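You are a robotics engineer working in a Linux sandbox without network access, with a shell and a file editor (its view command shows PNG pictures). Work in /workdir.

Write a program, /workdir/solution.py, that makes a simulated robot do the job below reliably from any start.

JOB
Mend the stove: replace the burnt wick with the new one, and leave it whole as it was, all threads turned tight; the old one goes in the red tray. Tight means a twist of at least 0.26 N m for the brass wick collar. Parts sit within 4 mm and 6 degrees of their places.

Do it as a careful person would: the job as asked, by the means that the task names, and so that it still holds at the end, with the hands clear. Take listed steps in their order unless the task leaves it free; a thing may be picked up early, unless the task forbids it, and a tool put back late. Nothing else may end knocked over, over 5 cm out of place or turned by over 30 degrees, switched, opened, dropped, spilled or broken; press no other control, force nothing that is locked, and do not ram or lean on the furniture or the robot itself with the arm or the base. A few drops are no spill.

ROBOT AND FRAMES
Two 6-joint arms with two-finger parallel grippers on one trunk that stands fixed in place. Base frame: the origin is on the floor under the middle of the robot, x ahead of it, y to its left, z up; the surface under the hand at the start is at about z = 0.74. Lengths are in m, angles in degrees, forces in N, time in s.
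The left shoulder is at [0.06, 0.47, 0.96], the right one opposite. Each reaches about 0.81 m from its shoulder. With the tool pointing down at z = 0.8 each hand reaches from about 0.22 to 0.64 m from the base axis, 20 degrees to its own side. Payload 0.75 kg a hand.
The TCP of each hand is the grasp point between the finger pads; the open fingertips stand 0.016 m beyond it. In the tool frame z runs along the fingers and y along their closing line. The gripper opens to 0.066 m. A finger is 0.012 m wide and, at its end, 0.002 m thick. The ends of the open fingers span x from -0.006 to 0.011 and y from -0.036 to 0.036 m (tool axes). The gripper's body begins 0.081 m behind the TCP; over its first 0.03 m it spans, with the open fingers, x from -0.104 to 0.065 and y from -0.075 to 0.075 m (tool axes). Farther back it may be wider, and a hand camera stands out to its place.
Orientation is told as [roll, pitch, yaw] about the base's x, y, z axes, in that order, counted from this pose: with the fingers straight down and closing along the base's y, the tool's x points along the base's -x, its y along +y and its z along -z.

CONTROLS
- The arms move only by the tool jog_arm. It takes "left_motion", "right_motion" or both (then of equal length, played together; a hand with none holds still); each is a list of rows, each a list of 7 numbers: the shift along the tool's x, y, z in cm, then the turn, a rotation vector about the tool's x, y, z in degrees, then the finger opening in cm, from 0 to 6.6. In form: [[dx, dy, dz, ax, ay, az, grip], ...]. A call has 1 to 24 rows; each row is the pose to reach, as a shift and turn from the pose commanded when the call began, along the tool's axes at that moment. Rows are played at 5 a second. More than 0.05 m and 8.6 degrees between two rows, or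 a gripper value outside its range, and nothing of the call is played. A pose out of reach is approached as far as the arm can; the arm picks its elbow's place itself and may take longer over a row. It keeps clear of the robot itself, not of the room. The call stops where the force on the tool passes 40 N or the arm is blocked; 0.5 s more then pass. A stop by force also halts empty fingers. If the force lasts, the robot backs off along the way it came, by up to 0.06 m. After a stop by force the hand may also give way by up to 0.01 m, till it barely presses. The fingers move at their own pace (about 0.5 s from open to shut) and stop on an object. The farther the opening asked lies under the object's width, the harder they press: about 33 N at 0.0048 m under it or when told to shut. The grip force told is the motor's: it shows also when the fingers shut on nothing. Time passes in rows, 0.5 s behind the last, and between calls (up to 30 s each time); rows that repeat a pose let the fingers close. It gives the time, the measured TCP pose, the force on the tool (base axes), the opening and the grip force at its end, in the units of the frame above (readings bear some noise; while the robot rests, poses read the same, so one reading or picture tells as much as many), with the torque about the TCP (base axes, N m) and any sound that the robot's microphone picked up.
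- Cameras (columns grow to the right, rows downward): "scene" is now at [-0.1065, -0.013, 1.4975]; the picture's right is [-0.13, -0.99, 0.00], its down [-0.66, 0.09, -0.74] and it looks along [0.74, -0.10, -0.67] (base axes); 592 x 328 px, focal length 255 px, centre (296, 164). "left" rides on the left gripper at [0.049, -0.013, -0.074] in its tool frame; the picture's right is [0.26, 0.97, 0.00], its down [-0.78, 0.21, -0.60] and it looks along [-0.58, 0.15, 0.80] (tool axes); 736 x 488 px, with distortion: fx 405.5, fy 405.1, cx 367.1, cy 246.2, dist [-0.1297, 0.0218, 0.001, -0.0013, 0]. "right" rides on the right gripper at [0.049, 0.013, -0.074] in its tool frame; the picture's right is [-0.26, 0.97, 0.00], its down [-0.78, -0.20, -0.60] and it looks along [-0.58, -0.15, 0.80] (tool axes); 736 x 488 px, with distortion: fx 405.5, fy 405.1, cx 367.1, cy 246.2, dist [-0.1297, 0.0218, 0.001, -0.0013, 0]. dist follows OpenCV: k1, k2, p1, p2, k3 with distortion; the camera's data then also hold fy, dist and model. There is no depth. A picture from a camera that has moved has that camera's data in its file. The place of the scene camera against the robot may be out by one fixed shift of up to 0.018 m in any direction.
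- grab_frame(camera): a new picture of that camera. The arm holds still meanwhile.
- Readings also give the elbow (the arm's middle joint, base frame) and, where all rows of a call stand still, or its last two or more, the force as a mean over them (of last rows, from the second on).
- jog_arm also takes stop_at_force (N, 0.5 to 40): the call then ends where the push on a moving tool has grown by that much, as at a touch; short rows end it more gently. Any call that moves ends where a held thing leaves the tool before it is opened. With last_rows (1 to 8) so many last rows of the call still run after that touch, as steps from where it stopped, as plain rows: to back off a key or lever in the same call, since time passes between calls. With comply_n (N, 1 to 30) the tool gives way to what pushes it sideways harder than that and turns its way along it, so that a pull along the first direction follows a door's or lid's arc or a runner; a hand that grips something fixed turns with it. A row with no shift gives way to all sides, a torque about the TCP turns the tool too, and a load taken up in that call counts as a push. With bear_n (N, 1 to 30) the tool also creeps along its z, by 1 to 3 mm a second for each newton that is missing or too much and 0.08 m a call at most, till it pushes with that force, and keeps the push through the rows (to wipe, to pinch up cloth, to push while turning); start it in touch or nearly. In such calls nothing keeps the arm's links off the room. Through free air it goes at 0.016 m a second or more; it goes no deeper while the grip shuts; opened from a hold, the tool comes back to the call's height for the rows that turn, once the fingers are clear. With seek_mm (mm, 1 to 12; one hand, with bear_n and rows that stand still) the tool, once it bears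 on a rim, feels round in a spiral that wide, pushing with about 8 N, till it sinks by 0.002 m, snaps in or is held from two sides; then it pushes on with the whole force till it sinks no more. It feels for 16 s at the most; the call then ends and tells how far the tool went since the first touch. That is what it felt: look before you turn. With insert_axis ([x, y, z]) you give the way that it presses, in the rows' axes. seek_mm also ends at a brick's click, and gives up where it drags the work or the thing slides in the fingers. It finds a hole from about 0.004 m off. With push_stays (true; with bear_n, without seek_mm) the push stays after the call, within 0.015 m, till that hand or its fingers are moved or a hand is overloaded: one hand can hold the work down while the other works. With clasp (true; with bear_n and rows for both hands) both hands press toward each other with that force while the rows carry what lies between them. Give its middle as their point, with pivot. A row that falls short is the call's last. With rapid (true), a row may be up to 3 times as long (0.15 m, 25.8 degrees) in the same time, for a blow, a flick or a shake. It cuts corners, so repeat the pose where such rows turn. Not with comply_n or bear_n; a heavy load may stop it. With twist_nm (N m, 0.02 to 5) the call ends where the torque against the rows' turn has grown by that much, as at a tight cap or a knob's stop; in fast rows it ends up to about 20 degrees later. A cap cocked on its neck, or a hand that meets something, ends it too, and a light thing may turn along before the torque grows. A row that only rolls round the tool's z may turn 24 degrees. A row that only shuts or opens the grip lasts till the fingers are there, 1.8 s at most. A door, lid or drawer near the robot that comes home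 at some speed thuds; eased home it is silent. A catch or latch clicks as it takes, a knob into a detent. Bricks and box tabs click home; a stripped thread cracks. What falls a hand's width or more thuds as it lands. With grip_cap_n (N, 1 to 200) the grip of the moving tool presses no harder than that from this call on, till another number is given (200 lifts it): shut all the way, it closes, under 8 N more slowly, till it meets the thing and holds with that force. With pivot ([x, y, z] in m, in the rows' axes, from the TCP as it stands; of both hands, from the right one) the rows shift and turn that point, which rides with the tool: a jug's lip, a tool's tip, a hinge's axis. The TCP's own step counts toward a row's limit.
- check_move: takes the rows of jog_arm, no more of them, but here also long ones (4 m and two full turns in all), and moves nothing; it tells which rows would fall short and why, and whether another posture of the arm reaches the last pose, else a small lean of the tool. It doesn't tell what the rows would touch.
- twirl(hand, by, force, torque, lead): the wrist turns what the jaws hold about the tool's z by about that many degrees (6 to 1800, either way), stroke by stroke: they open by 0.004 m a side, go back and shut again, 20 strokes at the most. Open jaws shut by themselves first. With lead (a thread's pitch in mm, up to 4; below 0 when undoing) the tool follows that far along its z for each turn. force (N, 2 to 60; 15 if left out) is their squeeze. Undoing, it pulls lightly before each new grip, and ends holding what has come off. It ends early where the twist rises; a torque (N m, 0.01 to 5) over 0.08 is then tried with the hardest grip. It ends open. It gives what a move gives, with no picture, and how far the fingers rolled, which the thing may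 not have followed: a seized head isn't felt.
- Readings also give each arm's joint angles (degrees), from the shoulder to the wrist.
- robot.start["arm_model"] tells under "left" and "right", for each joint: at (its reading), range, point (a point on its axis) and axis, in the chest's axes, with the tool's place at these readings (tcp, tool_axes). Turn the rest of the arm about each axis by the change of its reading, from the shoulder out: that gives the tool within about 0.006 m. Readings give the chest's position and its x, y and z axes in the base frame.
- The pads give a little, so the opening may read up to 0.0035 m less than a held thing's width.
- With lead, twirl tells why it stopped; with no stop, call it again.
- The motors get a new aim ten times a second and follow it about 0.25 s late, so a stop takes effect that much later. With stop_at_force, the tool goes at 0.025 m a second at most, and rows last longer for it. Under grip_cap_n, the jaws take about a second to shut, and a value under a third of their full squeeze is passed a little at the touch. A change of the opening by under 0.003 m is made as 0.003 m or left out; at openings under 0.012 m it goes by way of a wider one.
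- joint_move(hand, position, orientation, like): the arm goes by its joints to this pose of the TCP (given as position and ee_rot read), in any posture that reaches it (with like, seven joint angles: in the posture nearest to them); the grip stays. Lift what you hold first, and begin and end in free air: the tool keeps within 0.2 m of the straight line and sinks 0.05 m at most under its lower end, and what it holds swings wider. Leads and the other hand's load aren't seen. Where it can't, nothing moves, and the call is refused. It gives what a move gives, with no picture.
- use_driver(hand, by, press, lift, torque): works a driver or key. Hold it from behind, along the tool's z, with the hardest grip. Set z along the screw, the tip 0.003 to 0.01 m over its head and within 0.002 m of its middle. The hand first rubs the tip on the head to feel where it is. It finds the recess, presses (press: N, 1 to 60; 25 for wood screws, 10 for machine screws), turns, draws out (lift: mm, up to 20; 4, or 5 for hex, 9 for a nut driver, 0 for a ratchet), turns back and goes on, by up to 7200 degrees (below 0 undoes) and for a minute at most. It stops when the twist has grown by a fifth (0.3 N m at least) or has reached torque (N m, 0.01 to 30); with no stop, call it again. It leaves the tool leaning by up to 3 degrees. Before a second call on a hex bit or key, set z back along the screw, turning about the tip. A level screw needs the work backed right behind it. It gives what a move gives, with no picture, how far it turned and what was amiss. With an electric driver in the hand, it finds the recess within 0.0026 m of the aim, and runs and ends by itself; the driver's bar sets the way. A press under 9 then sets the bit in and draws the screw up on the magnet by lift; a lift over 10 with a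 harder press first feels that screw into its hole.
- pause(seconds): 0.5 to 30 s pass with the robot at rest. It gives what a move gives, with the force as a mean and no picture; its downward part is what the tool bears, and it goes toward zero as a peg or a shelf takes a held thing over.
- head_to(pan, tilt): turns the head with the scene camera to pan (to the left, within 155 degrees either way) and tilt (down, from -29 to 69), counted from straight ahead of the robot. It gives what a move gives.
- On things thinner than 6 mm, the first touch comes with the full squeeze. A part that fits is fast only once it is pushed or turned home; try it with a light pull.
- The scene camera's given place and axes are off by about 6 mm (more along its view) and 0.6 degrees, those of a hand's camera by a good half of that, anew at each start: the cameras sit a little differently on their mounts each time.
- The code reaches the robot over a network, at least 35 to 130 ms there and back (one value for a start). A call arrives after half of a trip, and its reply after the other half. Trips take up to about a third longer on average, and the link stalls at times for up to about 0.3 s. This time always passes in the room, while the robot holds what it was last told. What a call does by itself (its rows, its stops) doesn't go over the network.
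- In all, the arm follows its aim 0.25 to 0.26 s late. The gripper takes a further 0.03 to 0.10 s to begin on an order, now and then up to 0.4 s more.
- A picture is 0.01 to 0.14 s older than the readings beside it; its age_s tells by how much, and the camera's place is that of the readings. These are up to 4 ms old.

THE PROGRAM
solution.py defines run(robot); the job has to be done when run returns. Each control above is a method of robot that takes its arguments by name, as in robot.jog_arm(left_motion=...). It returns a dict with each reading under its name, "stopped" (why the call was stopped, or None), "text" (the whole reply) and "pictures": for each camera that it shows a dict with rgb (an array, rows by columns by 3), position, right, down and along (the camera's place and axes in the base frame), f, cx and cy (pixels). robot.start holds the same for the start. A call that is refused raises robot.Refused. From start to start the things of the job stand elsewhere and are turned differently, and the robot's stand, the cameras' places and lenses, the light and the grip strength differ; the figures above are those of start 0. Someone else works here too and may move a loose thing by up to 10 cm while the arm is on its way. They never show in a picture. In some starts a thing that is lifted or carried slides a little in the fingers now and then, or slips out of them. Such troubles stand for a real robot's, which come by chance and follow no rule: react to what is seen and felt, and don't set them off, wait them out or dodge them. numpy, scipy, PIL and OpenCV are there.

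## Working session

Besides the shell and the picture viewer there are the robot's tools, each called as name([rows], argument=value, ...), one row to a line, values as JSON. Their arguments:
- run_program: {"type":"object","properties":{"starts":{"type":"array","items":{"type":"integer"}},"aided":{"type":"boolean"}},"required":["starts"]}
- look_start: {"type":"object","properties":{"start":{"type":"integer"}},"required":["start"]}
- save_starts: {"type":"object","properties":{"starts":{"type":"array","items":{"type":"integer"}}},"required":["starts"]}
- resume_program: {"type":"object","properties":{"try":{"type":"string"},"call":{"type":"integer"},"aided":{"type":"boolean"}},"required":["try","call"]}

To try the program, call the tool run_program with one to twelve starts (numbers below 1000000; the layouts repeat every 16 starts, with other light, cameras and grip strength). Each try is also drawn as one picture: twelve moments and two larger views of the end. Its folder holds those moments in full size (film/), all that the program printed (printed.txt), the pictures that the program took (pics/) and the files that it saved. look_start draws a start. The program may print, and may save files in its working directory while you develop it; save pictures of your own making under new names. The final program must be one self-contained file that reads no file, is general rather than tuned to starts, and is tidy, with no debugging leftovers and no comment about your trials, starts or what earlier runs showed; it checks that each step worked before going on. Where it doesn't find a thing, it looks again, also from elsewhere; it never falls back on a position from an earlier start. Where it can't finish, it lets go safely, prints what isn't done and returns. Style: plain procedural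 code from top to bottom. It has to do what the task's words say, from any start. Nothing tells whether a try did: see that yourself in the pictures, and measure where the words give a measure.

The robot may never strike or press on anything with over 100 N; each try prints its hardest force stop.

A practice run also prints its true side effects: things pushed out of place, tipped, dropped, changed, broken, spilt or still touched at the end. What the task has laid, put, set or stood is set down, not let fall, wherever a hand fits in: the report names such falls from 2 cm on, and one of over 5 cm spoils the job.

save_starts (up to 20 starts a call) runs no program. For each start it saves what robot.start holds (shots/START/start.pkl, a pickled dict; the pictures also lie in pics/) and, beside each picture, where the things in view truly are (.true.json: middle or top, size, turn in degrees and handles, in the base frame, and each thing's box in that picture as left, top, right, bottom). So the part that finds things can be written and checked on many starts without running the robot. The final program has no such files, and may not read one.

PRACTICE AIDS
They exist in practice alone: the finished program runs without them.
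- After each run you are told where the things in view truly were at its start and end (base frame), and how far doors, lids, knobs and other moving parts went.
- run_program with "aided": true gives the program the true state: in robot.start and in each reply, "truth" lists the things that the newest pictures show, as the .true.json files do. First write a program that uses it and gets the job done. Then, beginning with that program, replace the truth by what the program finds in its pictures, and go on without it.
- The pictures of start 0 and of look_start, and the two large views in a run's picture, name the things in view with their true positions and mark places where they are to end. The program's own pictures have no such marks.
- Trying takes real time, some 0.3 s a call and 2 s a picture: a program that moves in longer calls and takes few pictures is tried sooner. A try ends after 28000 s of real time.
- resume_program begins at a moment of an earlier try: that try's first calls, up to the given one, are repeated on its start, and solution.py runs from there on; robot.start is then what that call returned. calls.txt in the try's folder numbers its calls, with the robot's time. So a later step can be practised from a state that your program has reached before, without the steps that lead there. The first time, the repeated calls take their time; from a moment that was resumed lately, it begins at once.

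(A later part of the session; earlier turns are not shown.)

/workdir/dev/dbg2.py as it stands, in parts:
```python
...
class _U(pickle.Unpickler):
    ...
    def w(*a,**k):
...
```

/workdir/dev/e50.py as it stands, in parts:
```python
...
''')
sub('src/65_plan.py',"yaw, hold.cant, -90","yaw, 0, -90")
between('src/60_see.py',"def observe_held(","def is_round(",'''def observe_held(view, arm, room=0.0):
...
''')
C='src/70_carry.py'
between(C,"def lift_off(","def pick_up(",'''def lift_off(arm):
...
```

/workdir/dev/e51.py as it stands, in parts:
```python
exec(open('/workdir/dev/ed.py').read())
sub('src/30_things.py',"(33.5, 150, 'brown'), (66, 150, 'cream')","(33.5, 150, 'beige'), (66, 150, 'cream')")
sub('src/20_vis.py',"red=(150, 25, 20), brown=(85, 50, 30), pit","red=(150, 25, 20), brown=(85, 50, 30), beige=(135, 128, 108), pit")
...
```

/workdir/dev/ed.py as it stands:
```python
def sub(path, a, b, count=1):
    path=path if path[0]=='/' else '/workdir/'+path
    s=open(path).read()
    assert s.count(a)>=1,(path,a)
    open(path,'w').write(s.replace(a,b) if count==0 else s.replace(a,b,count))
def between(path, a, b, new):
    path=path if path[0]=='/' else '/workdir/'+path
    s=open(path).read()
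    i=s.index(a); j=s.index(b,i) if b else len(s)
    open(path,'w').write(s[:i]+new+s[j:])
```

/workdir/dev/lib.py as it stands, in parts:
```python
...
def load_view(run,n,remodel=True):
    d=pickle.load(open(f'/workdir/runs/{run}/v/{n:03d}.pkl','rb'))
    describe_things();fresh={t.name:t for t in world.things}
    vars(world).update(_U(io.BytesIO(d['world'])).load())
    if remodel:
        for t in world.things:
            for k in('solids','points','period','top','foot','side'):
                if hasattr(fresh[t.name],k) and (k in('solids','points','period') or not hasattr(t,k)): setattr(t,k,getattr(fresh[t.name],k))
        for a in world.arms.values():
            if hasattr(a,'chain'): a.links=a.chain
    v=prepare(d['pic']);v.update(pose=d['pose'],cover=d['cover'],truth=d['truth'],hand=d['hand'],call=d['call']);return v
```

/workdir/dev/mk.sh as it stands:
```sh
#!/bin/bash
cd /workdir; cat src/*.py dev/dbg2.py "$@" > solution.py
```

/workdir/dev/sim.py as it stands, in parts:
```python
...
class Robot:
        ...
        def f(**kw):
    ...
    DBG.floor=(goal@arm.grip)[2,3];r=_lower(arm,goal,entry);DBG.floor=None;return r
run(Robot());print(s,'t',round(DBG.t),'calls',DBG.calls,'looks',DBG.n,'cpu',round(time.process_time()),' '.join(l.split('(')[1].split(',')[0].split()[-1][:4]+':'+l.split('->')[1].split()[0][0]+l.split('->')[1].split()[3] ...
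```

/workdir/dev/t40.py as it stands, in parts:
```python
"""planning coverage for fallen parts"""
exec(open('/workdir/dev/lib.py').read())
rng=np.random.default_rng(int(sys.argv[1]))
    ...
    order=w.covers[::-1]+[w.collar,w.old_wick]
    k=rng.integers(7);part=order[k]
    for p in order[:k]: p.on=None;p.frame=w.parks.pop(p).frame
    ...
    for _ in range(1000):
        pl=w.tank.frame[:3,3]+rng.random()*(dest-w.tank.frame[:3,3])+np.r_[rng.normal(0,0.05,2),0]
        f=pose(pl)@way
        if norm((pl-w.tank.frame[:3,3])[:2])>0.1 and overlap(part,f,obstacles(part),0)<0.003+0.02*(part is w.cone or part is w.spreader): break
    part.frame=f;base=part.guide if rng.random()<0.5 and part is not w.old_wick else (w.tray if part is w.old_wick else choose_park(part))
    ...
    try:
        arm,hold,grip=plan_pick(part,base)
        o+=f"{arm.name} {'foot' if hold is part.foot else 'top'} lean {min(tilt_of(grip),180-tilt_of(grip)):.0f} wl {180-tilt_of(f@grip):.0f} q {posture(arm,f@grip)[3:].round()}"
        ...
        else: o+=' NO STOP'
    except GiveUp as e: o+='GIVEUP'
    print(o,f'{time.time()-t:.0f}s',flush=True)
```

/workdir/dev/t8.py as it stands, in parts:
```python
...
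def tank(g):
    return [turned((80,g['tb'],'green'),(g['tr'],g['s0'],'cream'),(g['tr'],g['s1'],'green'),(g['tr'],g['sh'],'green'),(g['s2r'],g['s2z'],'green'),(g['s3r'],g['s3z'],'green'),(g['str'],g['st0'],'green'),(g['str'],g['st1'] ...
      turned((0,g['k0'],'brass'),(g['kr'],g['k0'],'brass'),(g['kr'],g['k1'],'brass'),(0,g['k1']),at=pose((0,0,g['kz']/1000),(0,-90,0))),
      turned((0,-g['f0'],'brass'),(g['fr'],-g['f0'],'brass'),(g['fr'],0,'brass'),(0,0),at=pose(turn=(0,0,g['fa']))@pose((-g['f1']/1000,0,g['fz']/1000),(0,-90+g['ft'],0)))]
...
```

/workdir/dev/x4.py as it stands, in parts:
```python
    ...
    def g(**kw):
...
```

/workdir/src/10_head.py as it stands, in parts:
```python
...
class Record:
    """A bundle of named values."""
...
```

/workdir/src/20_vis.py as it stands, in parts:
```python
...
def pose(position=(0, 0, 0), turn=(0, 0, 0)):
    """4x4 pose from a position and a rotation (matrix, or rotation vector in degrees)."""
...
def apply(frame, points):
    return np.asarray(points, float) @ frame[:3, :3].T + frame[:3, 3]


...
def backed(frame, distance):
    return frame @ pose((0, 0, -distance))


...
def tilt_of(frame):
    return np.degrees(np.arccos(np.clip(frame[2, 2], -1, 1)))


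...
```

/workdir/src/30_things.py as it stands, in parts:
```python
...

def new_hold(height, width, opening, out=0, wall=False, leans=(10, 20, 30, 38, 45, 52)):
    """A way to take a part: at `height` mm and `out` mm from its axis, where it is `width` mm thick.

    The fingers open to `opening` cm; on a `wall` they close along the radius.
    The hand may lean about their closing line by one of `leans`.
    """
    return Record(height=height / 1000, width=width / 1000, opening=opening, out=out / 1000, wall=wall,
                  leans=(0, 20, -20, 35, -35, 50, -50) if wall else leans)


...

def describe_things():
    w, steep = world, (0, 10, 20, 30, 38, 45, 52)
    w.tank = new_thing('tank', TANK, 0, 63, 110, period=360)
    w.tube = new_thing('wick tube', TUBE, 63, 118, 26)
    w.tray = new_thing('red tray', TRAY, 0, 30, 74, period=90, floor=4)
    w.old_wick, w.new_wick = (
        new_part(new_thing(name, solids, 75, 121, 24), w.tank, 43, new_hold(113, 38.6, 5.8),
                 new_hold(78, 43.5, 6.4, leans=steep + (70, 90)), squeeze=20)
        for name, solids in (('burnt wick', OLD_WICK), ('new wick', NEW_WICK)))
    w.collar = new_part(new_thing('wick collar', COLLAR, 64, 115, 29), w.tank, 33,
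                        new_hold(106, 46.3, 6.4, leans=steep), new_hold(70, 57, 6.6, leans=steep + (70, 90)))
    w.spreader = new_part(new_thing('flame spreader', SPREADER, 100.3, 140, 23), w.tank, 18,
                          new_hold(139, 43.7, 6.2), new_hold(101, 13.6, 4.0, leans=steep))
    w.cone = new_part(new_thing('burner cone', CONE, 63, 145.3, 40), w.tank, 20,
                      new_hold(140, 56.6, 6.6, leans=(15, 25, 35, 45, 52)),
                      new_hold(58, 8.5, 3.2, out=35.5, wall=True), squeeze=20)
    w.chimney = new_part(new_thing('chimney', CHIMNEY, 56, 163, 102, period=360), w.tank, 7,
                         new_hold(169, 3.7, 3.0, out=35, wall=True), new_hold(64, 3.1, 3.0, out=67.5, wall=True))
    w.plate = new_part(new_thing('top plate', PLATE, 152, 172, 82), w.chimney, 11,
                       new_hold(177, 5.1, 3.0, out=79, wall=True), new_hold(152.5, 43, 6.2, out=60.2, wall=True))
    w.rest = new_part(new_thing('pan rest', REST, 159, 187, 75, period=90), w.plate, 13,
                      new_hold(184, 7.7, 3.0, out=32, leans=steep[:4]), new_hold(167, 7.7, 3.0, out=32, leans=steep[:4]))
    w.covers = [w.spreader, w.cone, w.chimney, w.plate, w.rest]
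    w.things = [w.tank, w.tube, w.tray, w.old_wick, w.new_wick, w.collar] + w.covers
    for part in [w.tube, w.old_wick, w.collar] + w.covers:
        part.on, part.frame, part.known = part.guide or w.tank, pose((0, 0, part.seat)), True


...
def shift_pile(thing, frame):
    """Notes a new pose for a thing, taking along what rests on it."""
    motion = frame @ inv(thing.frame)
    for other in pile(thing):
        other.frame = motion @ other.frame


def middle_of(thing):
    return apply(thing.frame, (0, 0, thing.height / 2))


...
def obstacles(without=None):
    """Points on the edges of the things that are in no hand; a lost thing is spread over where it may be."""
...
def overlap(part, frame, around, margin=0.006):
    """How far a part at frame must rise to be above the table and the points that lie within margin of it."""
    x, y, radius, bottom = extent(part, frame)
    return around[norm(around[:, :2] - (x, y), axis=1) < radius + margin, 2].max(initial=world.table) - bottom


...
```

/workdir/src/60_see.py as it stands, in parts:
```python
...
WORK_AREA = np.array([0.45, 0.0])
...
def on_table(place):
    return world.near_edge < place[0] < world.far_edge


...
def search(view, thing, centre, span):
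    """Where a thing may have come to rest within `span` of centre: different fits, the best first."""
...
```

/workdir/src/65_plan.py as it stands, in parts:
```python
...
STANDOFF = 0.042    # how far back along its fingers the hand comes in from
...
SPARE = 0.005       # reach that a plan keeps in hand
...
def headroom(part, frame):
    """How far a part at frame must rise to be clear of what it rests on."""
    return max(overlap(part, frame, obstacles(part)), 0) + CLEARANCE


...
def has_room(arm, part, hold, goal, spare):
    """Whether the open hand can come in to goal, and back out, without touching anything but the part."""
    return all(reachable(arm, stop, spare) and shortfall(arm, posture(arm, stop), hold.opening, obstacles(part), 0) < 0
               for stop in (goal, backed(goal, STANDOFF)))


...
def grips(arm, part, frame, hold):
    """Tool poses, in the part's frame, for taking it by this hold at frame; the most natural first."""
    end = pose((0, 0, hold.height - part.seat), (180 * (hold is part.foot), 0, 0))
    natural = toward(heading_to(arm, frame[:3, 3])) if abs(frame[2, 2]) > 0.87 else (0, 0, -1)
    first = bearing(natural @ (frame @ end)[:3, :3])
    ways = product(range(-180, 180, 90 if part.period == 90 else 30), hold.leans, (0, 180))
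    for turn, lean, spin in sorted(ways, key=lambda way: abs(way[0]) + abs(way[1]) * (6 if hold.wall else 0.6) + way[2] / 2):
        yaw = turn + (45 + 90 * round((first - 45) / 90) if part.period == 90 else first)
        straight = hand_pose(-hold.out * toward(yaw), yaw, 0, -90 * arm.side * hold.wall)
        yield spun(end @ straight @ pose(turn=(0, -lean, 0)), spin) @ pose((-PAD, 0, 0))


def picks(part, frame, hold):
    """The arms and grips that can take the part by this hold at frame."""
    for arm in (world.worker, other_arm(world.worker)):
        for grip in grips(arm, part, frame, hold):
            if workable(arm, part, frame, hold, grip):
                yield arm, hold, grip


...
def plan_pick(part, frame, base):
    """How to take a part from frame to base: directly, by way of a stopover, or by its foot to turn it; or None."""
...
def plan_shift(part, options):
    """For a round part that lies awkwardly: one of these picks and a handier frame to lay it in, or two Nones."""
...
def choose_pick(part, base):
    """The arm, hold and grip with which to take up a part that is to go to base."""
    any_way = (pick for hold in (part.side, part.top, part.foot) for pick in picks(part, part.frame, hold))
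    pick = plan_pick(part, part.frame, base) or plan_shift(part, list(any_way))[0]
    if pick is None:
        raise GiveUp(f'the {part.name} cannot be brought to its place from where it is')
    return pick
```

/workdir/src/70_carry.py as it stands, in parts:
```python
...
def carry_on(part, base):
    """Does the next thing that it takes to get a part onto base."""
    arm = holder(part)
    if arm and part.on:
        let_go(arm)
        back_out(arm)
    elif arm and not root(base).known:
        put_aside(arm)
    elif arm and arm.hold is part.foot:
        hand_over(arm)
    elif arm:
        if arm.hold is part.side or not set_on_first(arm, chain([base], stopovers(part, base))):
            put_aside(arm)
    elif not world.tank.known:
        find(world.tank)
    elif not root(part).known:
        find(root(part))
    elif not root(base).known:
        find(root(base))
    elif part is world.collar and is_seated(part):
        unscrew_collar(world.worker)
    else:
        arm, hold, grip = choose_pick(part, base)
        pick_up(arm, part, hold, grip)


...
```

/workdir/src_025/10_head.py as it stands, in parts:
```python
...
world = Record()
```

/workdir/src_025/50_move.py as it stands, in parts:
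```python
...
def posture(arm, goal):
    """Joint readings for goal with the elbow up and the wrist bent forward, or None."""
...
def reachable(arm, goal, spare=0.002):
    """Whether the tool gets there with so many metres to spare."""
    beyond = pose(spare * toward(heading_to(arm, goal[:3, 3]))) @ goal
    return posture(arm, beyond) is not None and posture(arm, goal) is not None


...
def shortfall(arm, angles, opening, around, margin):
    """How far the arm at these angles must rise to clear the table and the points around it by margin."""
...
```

```bash
cd /workdir; export OMP_NUM_THREADS=1 OPENBLAS_NUM_THREADS=1; sed -i "s/'plan_pick' in l/'choose_pick' in l/" dev/sim.py; cat > /tmp/e1.py <<'E'
exec(open('/workdir/dev/ed.py').read())
p='dev/t40.py'
sub(p,"arm,hold,grip=plan_pick(part,base)","""arm,hold,grip=choose_pick(part,base)
        if not plan_pick(part,part.frame,base):
            fr=plan_shift(part,[(arm,hold,grip)])[1]
            o+=f"SHIFT {arm.name} {'side' if hold is part.side else 'top' if hold is part.top else 'foot'} wl {180-tilt_of(f@grip):.0f} to {fr[:2,3].round(2)} wl {180-tilt_of(fr@grip):.0f}; "
            part.frame=f=fr;arm,hold,grip=choose_pick(part,base)""")
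sub(p,"np.r_[rng.normal(0,0.05,2),0]","np.r_[rng.normal(0,0.07,2),0]")
sub(p,"k=rng.integers(7);","k=rng.integers(int(sys.argv[3]) if len(sys.argv)>3 else 0,7);")
E
python /tmp/e1.py; (timeout 400 python dev/t40.py 11 60 3 > /tmp/a0.txt 2>&1 & timeout 400 python dev/t40.py 12 60 3 > /tmp/a1.txt 2>&1; wait); cat /tmp/a0.txt /tmp/a1.txt | wc -l; cat /tmp/a0.txt /tmp/a1.txt | grep -e SHIFT -e GIVEUP -e "NO STOP" -e Error | sed -e 's/  */ /g' -e 's/ q \[[^]]*\]//' -e 's/ qg.*\] ->/ ->/' | cut -c1-200
```

```text
120
7 flame spreader at [463. 350.] tilt 64 to 37 base tank: GIVEUP 0s
12 burnt wick at [598. 126.] tilt 95 to 33 base red tray: GIVEUP 0s
9 wick collar at [549. 194.] tilt 99 to -91 base table: GIVEUP 0s
14 wick collar at [462. 243.] tilt 99 to -51 base table: GIVEUP 0s
1 flame spreader at [532. 380.] tilt 64 to 191 base tank: GIVEUP 1s
15 wick collar at [504. 185.] tilt 99 to 193 base table: GIVEUP 0s
5 wick collar at [453. 353.] tilt 99 to 77 base tank: GIVEUP 0s
9 flame spreader at [415. 333.] tilt 64 to 41 base tank: SHIFT left side wl 26 to [0.32 0.3 ] wl 26; left top lean 38 wl 26 -> tank [0.55 0.2 ] wl 38 1s
9 burnt wick at [652. 124.] tilt 180 to 30 base red tray: GIVEUP 0s
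15 burnt wick at [704. 223.] tilt 95 to -79 base red tray: GIVEUP 0s
4 wick collar at [557. 224.] tilt 99 to 146 base table: GIVEUP 0s
10 burnt wick at [489. 199.] tilt 95 to -88 base red tray: GIVEUP 1s
11 wick collar at [391. 328.] tilt 99 to 23 base table: GIVEUP 0s
3 burnt wick at [614. 143.] tilt 95 to 31 base red tray: GIVEUP 0s
7 wick collar at [515. 182.] tilt 99 to 192 base table: GIVEUP 0s
1 wick collar at [472. 284.] tilt 99 to 64 base tank: GIVEUP 0s
3 burnt wick at [505. 134.] tilt 95 to 137 base red tray: GIVEUP 0s
9 burnt wick at [560. 105.] tilt 95 to 76 base red tray: GIVEUP 1s
3 flame spreader at [442. 153.] tilt 64 to -20 base table: GIVEUP 0s
10 burnt wick at [702. -25.] tilt 180 to 38 base red tray: GIVEUP 0s
9 burnt wick at [615. 98.] tilt 180 to 34 base red tray: GIVEUP 0s
14 wick collar at [527. 363.] tilt 99 to 153 base table: GIVEUP 0s
12 flame spreader at [416. 199.] tilt 64 to -63 base tank: SHIFT left side wl 6 to [0.33 0.23] wl 6; left top lean 38 wl 26 -> tank [0.55 0.15] wl 38 2s
2 burnt wick at [537. 141.] tilt 95 to -5 base red tray: GIVEUP 0s
7 wick collar at [484. 302.] tilt 99 to -38 base table: GIVEUP 0s
15 burnt wick at [579. 175.] tilt 95 to -130 base red tray: GIVEUP 0s
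10 burnt wick at [560. 169.] tilt 95 to 31 base red tray: GIVEUP 0s
13 wick collar at [453. 290.] tilt 99 to 145 base table: GIVEUP 0s
```

```bash
cd /workdir; export OMP_NUM_THREADS=1 OPENBLAS_NUM_THREADS=1; cat > /tmp/e1.py <<'E'
exec(open('/workdir/dev/ed.py').read())
sub('dev/t40.py',"except GiveUp as e: o+='GIVEUP'","""except GiveUp as e:
        o+='GIVEUP '+str([len(list(picks(part,f,h))) for h in (part.side,part.top,part.foot)])
        near=min((t for t in w.things if t is not part),key=lambda t:cdist([middle_of(part)],apply(t.frame,t.points)).min())
        o+=f" near {near.name} {cdist([middle_of(part)],apply(near.frame,near.points)).min()*1000:.0f}"
        a=w.worker;gs=[g for h in (part.side,part.top,part.foot) for g in [(h,g) for g in grips(a,part,f,h)] if tilt_of(f@g[1])>120]
        gs=[(h,g) for h,g in gs if reachable(a,f@g,SPARE) and reachable(a,backed(f@g,STANDOFF),SPARE)]
        sf=[shortfall(a,posture(a,f@g),h.opening,obstacles(part),0) for h,g in gs]
        s0=[shortfall(a,posture(a,f@g),h.opening,np.zeros((1,3)),0) for h,g in gs]
        o+=f" reach {len(gs)} short {min(sf,default=9)*1000:.0f} bare {min(s0,default=9)*1000:.0f} headroom {headroom(part,f)*1000:.0f}\"""")
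E
python /tmp/e1.py; (timeout 400 python dev/t40.py 11 60 3 > /tmp/a0.txt 2>&1 & timeout 400 python dev/t40.py 12 60 3 > /tmp/a1.txt 2>&1; wait); cat /tmp/a0.txt /tmp/a1.txt | grep -e GIVEUP -e "NO STOP" -e Error | sed -e 's/  */ /g' -e 's/ base [a-z ]*:/:/' | cut -c1-200
```

```text
7 flame spreader at [463. 350.] tilt 64 to 37: GIVEUP [0, 0, 0] near tank 37 reach 49 short 18 bare -9 headroom 81 1s
12 burnt wick at [598. 126.] tilt 95 to 33: GIVEUP [0, 0, 0] near tank 29 reach 20 short 72 bare -10 headroom 139 1s
9 wick collar at [549. 194.] tilt 99 to -91: GIVEUP [0, 0, 0] near tank 29 reach 37 short 1 bare -16 headroom 146 1s
14 wick collar at [462. 243.] tilt 99 to -51: GIVEUP [0, 0, 0] near tank 23 reach 51 short 10 bare -17 headroom 88 1s
1 flame spreader at [532. 380.] tilt 64 to 191: GIVEUP [0, 0, 0] near tank 45 reach 67 short 5 bare -9 headroom 34 1s
15 wick collar at [504. 185.] tilt 99 to 193: GIVEUP [0, 0, 0] near tank 32 reach 33 short 6 bare -14 headroom 80 1s
5 wick collar at [453. 353.] tilt 99 to 77: GIVEUP [0, 0, 0] near tank 27 reach 51 short 20 bare -17 headroom 80 1s
9 burnt wick at [652. 124.] tilt 180 to 30: GIVEUP [0, 0, 0] near tank 42 reach 10 short 4 bare -29 headroom 20 1s
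15 burnt wick at [704. 223.] tilt 95 to -79: GIVEUP [0, 0, 0] near tank 23 reach 0 short 9000 bare 9000 headroom 79 0s
4 wick collar at [557. 224.] tilt 99 to 146: GIVEUP [0, 0, 0] near tank 15 reach 28 short 10 bare -14 headroom 88 1s
10 burnt wick at [489. 199.] tilt 95 to -88: GIVEUP [0, 0, 0] near tank 8 reach 45 short 23 bare -10 headroom 87 1s
11 wick collar at [391. 328.] tilt 99 to 23: GIVEUP [0, 0, 0] near flame spreader 16 reach 65 short 5 bare -16 headroom 64 1s
3 burnt wick at [614. 143.] tilt 95 to 31: GIVEUP [0, 0, 0] near tank 6 reach 18 short 52 bare -10 headroom 87 1s
7 wick collar at [515. 182.] tilt 99 to 192: GIVEUP [0, 0, 0] near tank 14 reach 30 short 1 bare -14 headroom 88 1s
1 wick collar at [472. 284.] tilt 99 to 64: GIVEUP [0, 0, 0] near tank 11 reach 48 short 12 bare -17 headroom 88 1s
3 burnt wick at [505. 134.] tilt 95 to 137: GIVEUP [0, 0, 0] near tank 7 reach 28 short 28 bare -7 headroom 87 1s
9 burnt wick at [560. 105.] tilt 95 to 76: GIVEUP [0, 0, 0] near tank 11 reach 16 short 47 bare 6 headroom 87 1s
3 flame spreader at [442. 153.] tilt 64 to -20: GIVEUP [0, 0, 0] near tank 32 reach 28 short 14 bare -9 headroom 79 1s
10 burnt wick at [702. -25.] tilt 180 to 38: GIVEUP [0, 0, 0] near red tray 120 reach 0 short 9000 bare 9000 headroom 20 0s
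9 burnt wick at [615. 98.] tilt 180 to 34: GIVEUP [0, 0, 0] near red tray 29 reach 17 short 3 bare -29 headroom 50 1s
14 wick collar at [527. 363.] tilt 99 to 153: GIVEUP [0, 0, 0] near tank 21 reach 39 short 27 bare -14 headroom 105 1s
2 burnt wick at [537. 141.] tilt 95 to -5: GIVEUP [0, 0, 0] near tank 25 reach 34 short 9 bare -10 headroom 79 1s
7 wick collar at [484. 302.] tilt 99 to -38: GIVEUP [0, 0, 0] near tank 11 reach 53 short 21 bare -17 headroom 88 1s
15 burnt wick at [579. 175.] tilt 95 to -130: GIVEUP [0, 0, 0] near tank 9 reach 18 short 55 bare -7 headroom 87 1s
10 burnt wick at [560. 169.] tilt 95 to 31: GIVEUP [0, 0, 0] near tank 6 reach 32 short 15 bare -10 headroom 87 1s
13 wick collar at [453. 290.] tilt 99 to 145: GIVEUP [0, 0, 0] near tank 22 reach 49 short 5 bare -16 headroom 88 1s
```

```bash
cd /workdir; export OMP_NUM_THREADS=1 OPENBLAS_NUM_THREADS=1; cat > /tmp/e1.py <<'E'
exec(open('/workdir/dev/ed.py').read())
sub('dev/t40.py',"if norm((pl-w.tank.frame[:3,3])[:2])>0.1 and overlap(part,f,obstacles(part),0)<0.003+0.02*(part is w.cone or part is w.spreader): break",
"""P=apply(f,part.points[1:])
        if on_table(pl) and pl[0]<0.68 and norm((P-w.tank.frame[:3,3])[:,:2],axis=1).min()>0.087 and cdist(P,obstacles(part)).min()>0.004 and all(norm((P-t.frame[:3,3])[:,:2],axis=1).min()>min(t.radius,0.07 if t in(w.chimney,w.tank) else 1) for t in w.things if t is not part): break""")
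E
python /tmp/e1.py; (timeout 500 python dev/t40.py 11 100 3 > /tmp/a0.txt 2>&1 & timeout 500 python dev/t40.py 12 100 3 > /tmp/a1.txt 2>&1; wait); cat /tmp/a0.txt /tmp/a1.txt | wc -l;  cat /tmp/a0.txt /tmp/a1.txt | grep -c SHIFT; cat /tmp/a0.txt /tmp/a1.txt | grep -e GIVEUP -e "NO STOP" -e Error | sed -e 's/  */ /g' -e 's/ base [a-z ]*:/:/' | cut -c1-200
```

```text
200
3
12 flame spreader at [447. 237.] tilt 64 to 171: GIVEUP [0, 0, 0] near tank 45 reach 67 short 5 bare -9 headroom 34 1s
4 burnt wick at [654. 103.] tilt 95 to 72: GIVEUP [0, 0, 0] near red tray 100 reach 0 short 9000 bare 9000 headroom 24 0s
5 burnt wick at [631. 204.] tilt 95 to 65: GIVEUP [0, 0, 0] near tank 40 reach 16 short 45 bare 5 headroom 24 1s
12 wick collar at [523. 37.] tilt 99 to 43: GIVEUP [0, 0, 0] near tank 33 reach 26 short 27 bare -17 headroom 80 1s
9 burnt wick at [657. 241.] tilt 95 to -39: GIVEUP [0, 0, 0] near tank 29 reach 18 short 41 bare -10 headroom 76 1s
8 flame spreader at [612. 182.] tilt 64 to 68: GIVEUP [0, 0, 0] near tank 48 reach 10 short 44 bare 3 headroom 34 0s
3 burnt wick at [663. 144.] tilt 95 to 108: GIVEUP [0, 0, 0] near tank 41 reach 2 short 60 bare 9 headroom 24 0s
5 burnt wick at [663. 171.] tilt 95 to -74: GIVEUP [0, 0, 0] near tank 86 reach 7 short 8 bare 7 headroom 24 0s
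10 wick collar at [604. 142.] tilt 99 to -129: GIVEUP [0, 0, 0] near tank 37 reach 15 short 32 bare -12 headroom 77 1s
12 flame spreader at [397. 133.] tilt 64 to 5: GIVEUP [0, 0, 0] near tank 48 reach 26 short 3 bare -9 headroom 34 1s
11 flame spreader at [399. 192.] tilt 64 to 99: GIVEUP [0, 0, 0] near tank 44 reach 66 short 6 bare -10 headroom 34 1s
1 burnt wick at [604. 101.] tilt 95 to 134: GIVEUP [0, 0, 0] near new wick 57 reach 14 short 10 bare -7 headroom 24 0s
5 burnt wick at [654. 145.] tilt 95 to -131: GIVEUP [0, 0, 0] near red tray 85 reach 6 short 9 bare 7 headroom 24 0s
7 flame spreader at [482. 360.] tilt 64 to 15: GIVEUP [0, 0, 0] near tank 34 reach 46 short 14 bare -9 headroom 85 1s
6 burnt wick at [547. 86.] tilt 95 to 138: GIVEUP [0, 0, 0] near tank 29 reach 16 short 10 bare -7 headroom 76 1s
4 burnt wick at [669. 59.] tilt 180 to 34: GIVEUP [0, 0, 0] near red tray 59 reach 0 short 9000 bare 9000 headroom 20 0s
9 flame spreader at [635. 132.] tilt 64 to 50: GIVEUP [0, 0, 0] near tank 23 reach 4 short 67 bare 3 headroom 89 0s
14 flame spreader at [649. 227.] tilt 64 to -18: GIVEUP [0, 0, 0] near tank 37 reach 8 short 11 bare -9 headroom 34 0s
1 flame spreader at [665. 312.] tilt 64 to 15: GIVEUP [0, 0, 0] near tank 45 reach 10 short 5 bare -9 headroom 34 0s
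5 flame spreader at [425. 260.] tilt 64 to 30: GIVEUP [0, 0, 0] near new wick 30 reach 50 short 9 bare -9 headroom 80 1s
1 flame spreader at [460. 316.] tilt 64 to -119: GIVEUP [0, 0, 0] near tank 26 reach 66 short 13 bare -10 headroom 90 1s
13 burnt wick at [443. 207.] tilt 95 to -45: GIVEUP [0, 0, 0] near tank 30 reach 50 short 15 bare -10 headroom 76 1s
7 flame spreader at [462. 365.] tilt 64 to 15: GIVEUP [0, 0, 0] near burner cone 30 reach 50 short 5 bare -9 headroom 38 1s
1 flame spreader at [395. 253.] tilt 64 to 93: GIVEUP [0, 0, 0] near tank 47 reach 69 short 5 bare -10 headroom 34 1s
9 burnt wick at [655. 151.] tilt 180 to 28: GIVEUP [0, 0, 0] near tank 31 reach 15 short 8 bare -29 headroom 36 1s
0 burnt wick at [552. 20.] tilt 95 to -18: GIVEUP [0, 0, 0] near tank 45 reach 21 short 8 bare -10 headroom 24 1s
15 burnt wick at [470. 32.] tilt 95 to -93: GIVEUP [0, 0, 0] near red tray 36 reach 18 short 6 bare 6 headroom 54 1s
8 burnt wick at [623. 141.] tilt 95 to -110: GIVEUP [0, 0, 0] near red tray 58 reach 10 short 9 bare 7 headroom 24 0s
4 wick collar at [680. 320.] tilt 99 to 194: GIVEUP [0, 0, 0] near tank 47 reach 15 short 6 bare -12 headroom 25 0s
11 burnt wick at [594. 68.] tilt 95 to -123: GIVEUP [0, 0, 0] near tank 54 reach 8 short 35 bare 7 headroom 24 0s
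```

```bash
cd /workdir; export OMP_NUM_THREADS=1 OPENBLAS_NUM_THREADS=1; cat > /tmp/e1.py <<'E'
exec(open('/workdir/dev/ed.py').read())
p='src/30_things.py'
between(p,'def new_hold(','def describe_things(','''def new_hold(height, width, opening, out=0, wall=False, leans=(10, 20, 30, 38, 45, 52), tilt=0, margin=0):
    """A way to take a part: at `height` mm and `out` mm from its axis, where it is `width` mm thick.

    The fingers open to `opening` cm; on a `wall` they close along the radius, or on the ends at a `tilt` of 90.
    The hand may lean about their closing line by one of `leans`, and keeps `margin` mm off other things.
    """
    return Record(height=height / 1000, width=width / 1000, opening=opening, out=out / 1000, wall=wall, tilt=tilt,
                  leans=(0, 20, -20, 35, -35, 50, -50) if wall else leans, margin=margin / 1000)


def lying_holds(height, width, opening, middle=None, length=None):
    """Last resorts for shifting a round part that lies awkwardly: from any side across it, or by its two ends."""
    across = new_hold(height, width, opening, leans=(90, 70, 110, 52, 128, 35, 145), margin=-4)
    ends = [new_hold(middle, length, length / 10 + 1.4, wall=True, tilt=90, margin=-4)] if length else []
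    return [across] + ends


def new_part(thing, guide, entry, top, foot, lying=(), squeeze=200):
    """Adds its holds, and the guide that centres it from `entry` mm above its seat."""
    vars(thing).update(guide=guide, entry=entry / 1000, top=top, foot=foot, lying=lying, squeeze=squeeze)
    return thing


''')
sub(p,"new_hold(78, 43.5, 6.4, leans=steep + (70, 90)), squeeze=20)","new_hold(78, 43.5, 6.4, leans=steep + (70, 90)), lying_holds(78, 43.5, 6.0, 98, 45), squeeze=20)")
sub(p,"new_hold(70, 57, 6.6, leans=steep + (70, 90)))","new_hold(70, 57, 6.6, leans=steep + (70, 90)),\n                        lying_holds(74, 57, 6.6, 89.5, 50))")
sub(p,"new_hold(101, 13.6, 4.0, leans=steep))","new_hold(101, 13.6, 4.0, leans=steep), lying_holds(135, 43.7, 5.8))")
sub(p,"new_hold(58, 8.5, 3.2, out=35.5, wall=True), squeeze=20)","new_hold(58, 8.5, 3.2, out=35.5, wall=True), lying_holds(136, 56.6, 6.6), squeeze=20)")
p='src/65_plan.py'
sub(p,'''    return all(reachable(arm, stop, spare) and shortfall(arm, posture(arm, stop), hold.opening, obstacles(part), 0) < 0
''','''    return all(reachable(arm, stop, spare)
               and shortfall(arm, posture(arm, stop), hold.opening, obstacles(part), hold.margin) < 0
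''')
sub(p,"straight @ pose(turn=(0, -lean, 0))","straight @ pose(turn=(hold.tilt, 0, 0)) @ pose(turn=(0, -lean, 0))")
sub(p,"for hold in (part.side, part.top, part.foot) for pick","for hold in (*part.lying, part.top, part.foot) for pick")
sub('src/70_carry.py',"if arm.hold is part.side or not","if arm.hold in part.lying or not")
sub('dev/lib.py',"'foot','side'):","'foot','lying'):")
sub('dev/t40.py',"(part.side,part.top,part.foot)","(*part.lying,part.top,part.foot)",0)
sub('dev/t40.py',"'side' if hold is part.side","('side','ends')[part.lying.index(hold)] if hold in part.lying")
E
python /tmp/e1.py; (timeout 500 python dev/t40.py 11 100 3 > /tmp/a0.txt 2>&1 & timeout 500 python dev/t40.py 12 100 3 > /tmp/a1.txt 2>&1; wait); cat /tmp/a0.txt /tmp/a1.txt | wc -l; cat /tmp/a0.txt /tmp/a1.txt | grep -e SHIFT -e GIVEUP -e "NO STOP" -e Error | sed -e 's/  */ /g' -e 's/ base [a-z ]*:/:/' -e 's/;.*->/ ->/' | cut -c1-200
```

```text
200
12 flame spreader at [447. 237.] tilt 64 to 171: SHIFT left side wl 6 to [0.33 0.23] wl 6 -> table [0.39 0.24] wl 38 1s
4 burnt wick at [654. 103.] tilt 95 to 72: SHIFT left ends wl 50 to [0.36 0.15] wl 5 -> table via [ 0.36 -0.01] wl 10 2s
5 burnt wick at [631. 204.] tilt 95 to 65: GIVEUP [0, 0, 0, 0] near tank 40 reach 40 short 6 bare -6 headroom 24 1s
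12 wick collar at [523. 37.] tilt 99 to 43: SHIFT right side wl 40 to [0.32 0.05] wl 29 -> table via [0.32 0.01] wl 10 1s
9 burnt wick at [657. 241.] tilt 95 to -39: GIVEUP [0, 0, 0, 0] near tank 29 reach 25 short 41 bare -10 headroom 76 1s
8 flame spreader at [612. 182.] tilt 64 to 68: GIVEUP [0, 0, 0] near tank 48 reach 13 short 41 bare 4 headroom 34 1s
3 burnt wick at [663. 144.] tilt 95 to 108: GIVEUP [0, 0, 0, 0] near tank 41 reach 12 short 24 bare -6 headroom 24 1s
5 burnt wick at [663. 171.] tilt 95 to -74: SHIFT left ends wl 40 to [0.36 0.09] wl 5 -> table via [0.34 0. ] wl 10 1s
10 wick collar at [604. 142.] tilt 99 to -129: SHIFT left ends wl 22 to [0.35 0.11] wl 9 -> table via [0.31 0.01] wl 0 1s
12 flame spreader at [397. 133.] tilt 64 to 5: SHIFT left side wl 6 to [0.32 0.11] wl 6 -> table [0.39 0.24] wl 45 1s
11 flame spreader at [399. 192.] tilt 64 to 99: SHIFT left side wl 26 to [0.32 0.16] wl 26 -> table [0.39 0.29] wl 45 1s
1 burnt wick at [604. 101.] tilt 95 to 134: SHIFT left ends wl 30 to [0.37 0.12] wl 5 -> red tray [ 0.36 -0.05] wl 20 1s
5 burnt wick at [654. 145.] tilt 95 to -131: GIVEUP [0, 0, 0, 0] near red tray 85 reach 8 short 6 bare 5 headroom 24 1s
10 flame spreader at [407. 467.] tilt 64 to 101: SHIFT left side wl 12 to [0.33 0.34] wl 12 -> tank [0.55 0.25] wl 38 1s
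7 flame spreader at [482. 360.] tilt 64 to 15: GIVEUP [0, 0, 0] near tank 34 reach 58 short 14 bare -8 headroom 85 1s
6 burnt wick at [547. 86.] tilt 95 to 138: GIVEUP [0, 0, 0, 0] near tank 29 reach 41 short 19 bare -9 headroom 76 1s
4 burnt wick at [669. 59.] tilt 180 to 34: GIVEUP [0, 0, 0, 0] near red tray 59 reach 0 short 9000 bare 9000 headroom 20 1s
9 flame spreader at [635. 132.] tilt 64 to 50: GIVEUP [0, 0, 0] near tank 23 reach 4 short 69 bare 4 headroom 89 0s
14 flame spreader at [649. 227.] tilt 64 to -18: GIVEUP [0, 0, 0] near tank 37 reach 8 short 13 bare -8 headroom 34 0s
10 flame spreader at [647. 382.] tilt 64 to -71: SHIFT left side wl 26 to [0.33 0.33] wl 26 -> tank [0.55 0.25] wl 38 1s
15 flame spreader at [485. 345.] tilt 64 to 136: SHIFT left side wl 6 to [0.38 0.33] wl 6 -> tank [0.6 0.25] wl 38 1s
1 flame spreader at [665. 312.] tilt 64 to 15: GIVEUP [0, 0, 0] near tank 45 reach 10 short 6 bare -8 headroom 34 0s
5 flame spreader at [425. 260.] tilt 64 to 30: GIVEUP [0, 0, 0] near new wick 30 reach 66 short 7 bare -8 headroom 80 1s
1 flame spreader at [460. 316.] tilt 64 to -119: GIVEUP [0, 0, 0] near tank 26 reach 81 short 13 bare -10 headroom 90 1s
13 burnt wick at [443. 207.] tilt 95 to -45: GIVEUP [0, 0, 0, 0] near tank 30 reach 109 short 24 bare -10 headroom 76 2s
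7 flame spreader at [462. 365.] tilt 64 to 15: GIVEUP [0, 0, 0] near burner cone 30 reach 66 short 5 bare -8 headroom 38 1s
1 flame spreader at [395. 253.] tilt 64 to 93: SHIFT left side wl 46 to [0.31 0.25] wl 46 -> table [0.39 0.34] wl 38 1s
9 burnt wick at [655. 151.] tilt 180 to 28: SHIFT left side wl 35 to [0.29 0.09] wl 50 -> red tray [0.58 0.02] wl 52 1s
0 burnt wick at [552. 20.] tilt 95 to -18: SHIFT right ends wl 50 to [ 0.29 -0.02] wl 5 -> red tray [ 0.54 -0.22] wl 10 1s
15 burnt wick at [470. 32.] tilt 95 to -93: SHIFT left ends wl 30 to [0.35 0.45] wl 5 -> table via [ 0.3 -0.02] wl 10 1s
8 burnt wick at [623. 141.] tilt 95 to -110: SHIFT left ends wl 30 to [0.38 0.17] wl 5 -> table via [ 0.31 -0.02] wl 20 1s
4 wick collar at [680. 320.] tilt 99 to 194: GIVEUP [0, 0, 0, 0] near tank 47 reach 18 short 7 bare -16 headroom 25 1s
11 burnt wick at [594. 68.] tilt 95 to -123: GIVEUP [0, 0, 0, 0] near tank 54 reach 21 short 26 bare -6 headroom 24 1s
```

```bash
cd /workdir; export OMP_NUM_THREADS=1 OPENBLAS_NUM_THREADS=1; cat > dev/t68.py <<'E'
# head camera searches with the present code
exec(open('/workdir/dev/lib.py').read())
runs=sorted(glob.glob('/workdir/runs/02[345]_*'))[int(sys.argv[1])::2]
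for run in runs:
    run=run.split('/')[-1];line=run
    v=load_view(run,1);w2=load_view(run,8);true={t.name:t.frame[:3,3].copy() for t in world.things};v=load_view(run,1)
    for th in (world.tank,world.tray,world.new_wick):
        R=search(v,th,WORK_AREA,0.75)
        if R:
            e=norm((R[0]['frame'][:3,3]-true[th.name])[:2])*1000
            line+=f" | {e:3.0f} ({R[0]['share']:.2f},{R[0]['likeness']:.2f}) tilt {tilt_of(R[0]['frame']):.1f} "+str([f"{r['share']:.2f},{r['likeness']:.2f}" for r in R[1:] if norm(r['frame'][:3,3]-R[0]['frame'][:3,3])>0.04][:1])
            shift_pile(th,R[0]['frame']);th.known=True
        else: line+=' | none'
    print(line,flush=True)
E
(python dev/t68.py 0 > /tmp/a0.txt 2>&1 & python dev/t68.py 1 > /tmp/a1.txt 2>&1; wait); sort /tmp/a0.txt /tmp/a1.txt | sed 's/_start/_/'; bash dev/mk.sh; (python dev/sim.py 3 & python dev/sim.py 15; wait) 2>&1 | tail -6
```

```text
023_10 |  30 (0.72,0.57) tilt 0.5 [] |  30 (0.82,0.72) tilt 0.1 [] |  30 (0.65,0.54) tilt 0.1 []
023_11 |  13 (0.72,0.47) tilt 0.2 [] |  11 (0.84,0.74) tilt 0.2 [] |  10 (0.61,0.60) tilt 0.0 []
023_12 |  19 (0.69,0.41) tilt 0.5 [] |  19 (0.81,0.67) tilt 0.0 [] |  19 (0.64,0.61) tilt 0.1 []
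023_13 |   3 (0.59,0.39) tilt 0.1 [] |   7 (0.76,0.68) tilt 0.2 [] |  12 (0.54,0.68) tilt 0.1 []
023_14 |  14 (0.67,0.44) tilt 0.3 [] |  11 (0.91,0.68) tilt 0.2 [] |  15 (0.55,0.67) tilt 0.0 []
023_15 |   6 (0.61,0.52) tilt 0.2 [] |   5 (0.84,0.70) tilt 0.1 [] |   3 (0.50,0.65) tilt 0.1 []
023_4 |  35 (0.74,0.50) tilt 0.5 [] |   1 (0.77,0.74) tilt 0.1 [] |   1 (0.59,0.69) tilt 0.0 ['0.39,0.27']
023_5 |  30 (0.75,0.50) tilt 0.7 [] |  27 (0.70,0.72) tilt 0.1 [] |  25 (0.58,0.65) tilt 0.1 []
023_6 |  18 (0.71,0.47) tilt 0.5 [] |  18 (0.82,0.73) tilt 0.1 [] |  18 (0.54,0.56) tilt 0.0 []
023_7 |  35 (0.71,0.59) tilt 0.8 [] |   1 (0.79,0.71) tilt 0.1 [] |   1 (0.60,0.64) tilt 0.1 []
023_8 |   8 (0.65,0.40) tilt 0.2 [] |  14 (0.80,0.69) tilt 0.1 [] |   5 (0.57,0.67) tilt 0.2 []
023_9 |  15 (0.68,0.37) tilt 0.3 [] |  15 (0.83,0.72) tilt 0.0 [] |  14 (0.57,0.61) tilt 0.1 []
024_16 |  11 (0.70,0.46) tilt 0.2 [] |  10 (0.75,0.74) tilt 0.1 [] |  14 (0.59,0.58) tilt 0.1 []
024_17 |  21 (0.71,0.50) tilt 0.4 [] |  20 (0.81,0.68) tilt 0.2 [] |  24 (0.57,0.65) tilt 0.1 []
024_18 |  19 (0.67,0.43) tilt 0.4 [] |  16 (0.79,0.73) tilt 0.1 [] |  19 (0.55,0.61) tilt 0.1 []
024_19 |  14 (0.67,0.47) tilt 0.2 [] |   9 (0.79,0.73) tilt 0.1 [] |  16 (0.58,0.59) tilt 0.1 ['0.38,0.38']
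024_20 |  17 (0.66,0.53) tilt 0.2 [] |  13 (0.61,0.78) tilt 0.1 [] |  19 (0.48,0.68) tilt 0.0 ['0.36,0.38']
024_21 |   9 (0.68,0.38) tilt 0.5 [] |  12 (0.82,0.68) tilt 0.1 [] |   9 (0.58,0.60) tilt 0.1 []
024_22 |   3 (0.65,0.56) tilt 0.2 [] |   3 (0.78,0.75) tilt 0.1 [] |   3 (0.52,0.61) tilt 0.1 []
024_23 |  19 (0.68,0.57) tilt 0.3 [] |  19 (0.75,0.71) tilt 0.1 [] |  18 (0.52,0.68) tilt 0.0 []
024_24 |  13 (0.72,0.53) tilt 0.6 [] |  12 (0.79,0.69) tilt 0.1 [] |   7 (0.60,0.53) tilt 0.1 []
024_25 |  14 (0.69,0.54) tilt 0.3 [] |  14 (0.71,0.69) tilt 0.1 [] |  15 (0.55,0.71) tilt 0.1 []
024_26 |   4 (0.63,0.46) tilt 0.3 [] |   4 (0.81,0.74) tilt 0.1 [] |   4 (0.58,0.68) tilt 0.1 []
024_27 |  29 (0.70,0.51) tilt 0.4 [] |  19 (0.54,0.74) tilt 0.1 [] |  29 (0.57,0.69) tilt 0.1 []
025_28 |  12 (0.64,0.54) tilt 0.6 [] |  14 (0.78,0.69) tilt 0.0 [] |  12 (0.60,0.58) tilt 0.1 []
025_29 |  25 (0.66,0.39) tilt 0.2 [] |  25 (0.86,0.69) tilt 0.1 [] |  29 (0.56,0.59) tilt 0.1 []
025_30 |  25 (0.64,0.41) tilt 0.4 [] |  22 (0.92,0.70) tilt 0.1 [] |  27 (0.52,0.58) tilt 0.1 []
025_31 |  15 (0.71,0.51) tilt 0.1 [] |  13 (0.79,0.67) tilt 0.1 [] |   8 (0.58,0.62) tilt 0.1 []
025_32 |  21 (0.74,0.42) tilt 0.9 [] |  19 (0.77,0.71) tilt 0.0 [] |  20 (0.66,0.67) tilt 0.0 []
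025_33 |   9 (0.68,0.45) tilt 0.1 [] |  10 (0.85,0.69) tilt 0.2 [] |   7 (0.60,0.63) tilt 0.1 []
025_34 |  13 (0.70,0.35) tilt 0.5 [] |  12 (0.90,0.69) tilt 0.1 [] |  17 (0.67,0.57) tilt 0.0 []
025_35 |  21 (0.70,0.53) tilt 0.0 [] |  21 (0.77,0.73) tilt 0.1 [] |  24 (0.64,0.57) tilt 0.1 []
025_36 |   9 (0.63,0.45) tilt 0.2 [] |   9 (0.86,0.77) tilt 0.0 [] |   9 (0.58,0.62) tilt 0.1 []
025_37 |  10 (0.60,0.54) tilt 0.2 [] |  10 (0.83,0.72) tilt 0.1 [] |   7 (0.48,0.64) tilt 0.0 []
025_38 |  12 (0.67,0.53) tilt 0.6 [] |  10 (0.78,0.72) tilt 0.1 [] |  12 (0.59,0.55) tilt 0.1 []
025_39 |   3 (0.69,0.52) tilt 0.1 [] |   3 (0.81,0.71) tilt 0.1 [] |   3 (0.47,0.68) tilt 0.1 []
The stove is mended.
15 t 625 calls 254 looks 68 cpu 13 rest:l0 plat:l0 chim:l0 cone:l15 spre:l10 wick:l10 wick:l38 coll:l0 spre:l10 cone:l15 chim:l0 plat:l0 rest:l0
The stove is mended.
3 t 622 calls 252 looks 68 cpu 15 rest:l0 plat:l0 chim:l0 cone:l15 spre:l10 wick:l30 wick:l10 coll:l0 spre:l10 cone:l15 chim:l0 plat:l0 rest:l0
```

```bash
cd /workdir && wc -l src/*.py && cat dev/mk.sh && cat dev/x4.py && ls runs | tail -15
```

```text
   35 src/10_head.py
  324 src/20_vis.py
  160 src/30_things.py
   44 src/40_kin.py
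  306 src/50_move.py
  498 src/60_see.py
  195 src/65_plan.py
  284 src/70_carry.py
  194 src/80_job.py
 2040 total
#!/bin/bash
cd /workdir; cat src/*.py dev/dbg2.py "$@" > solution.py

# ---- forced drops (dev only)
_rng=np.random.default_rng(START)
_plan=DROPS.get(START) if 'DROPS' in globals() else None
if _plan is None: _plan={int(k):int(_rng.integers(6,46)) for k in _rng.choice(14,NDROP if 'NDROP' in globals() else 4,replace=False)}
_ORDER=['pan rest','top plate','chimney','burner cone','flame spreader','wick collar','burnt wick','new wick','wick collar','flame spreader','burner cone','chimney','top plate','pan rest']
DBG.rows=None;DBG.stage=0
_lo=lift_off
def lift_off(arm):
    n=arm.held.name
    if DBG.stage<14 and n==_ORDER[DBG.stage]:
        DBG.rows=_plan.get(DBG.stage);DBG.stage+=1
    _lo(arm)
_lw=lower
def lower(*a):
    DBG.rows=None;return _lw(*a)
_ga=Spy.__getattr__
def _g2(s,k):
    f=_ga(s,k)
    if k!='jog_arm': return f
    def g(**kw):
        key=next(x for x in kw if x.endswith('_motion'));arm=world.arms[key[:-7]];rows=kw[key]
        if DBG.rows is None or not arm.held: return f(**kw)
        if DBG.rows>=len(rows):
            DBG.rows-=len(rows);return f(**kw)
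        k=DBG.rows;DBG.rows=None
        tail=[rows[min(k+i,len(rows)-1)][:6]+[arm.hold.opening] for i in range(2)]
        tail+=[tail[-1]]
        f(**{key:(rows[:k]+tail)[-99:]}) if k+3<=24 else (f(**{key:rows[:k]}),f(**{key:[[0]*6+[arm.hold.opening]]*3}))
        r=f(**{key:[[0]*6+[0]]*4});r['stopped']='forced drop'
        P('  DROP',arm.held.name,'at',(arm.held.frame[:3,3]*1000).round(),'tcp',r[arm.name+'_position']);print('DROP',arm.held.name,DBG.stage)
        return r
    return g
Spy.__getattr__=_g2
024_start25
024_start26
024_start27
025_start28
025_start29
025_start30
025_start31
025_start32
025_start33
025_start34
025_start35
025_start36
025_start37
025_start38
025_start39
```

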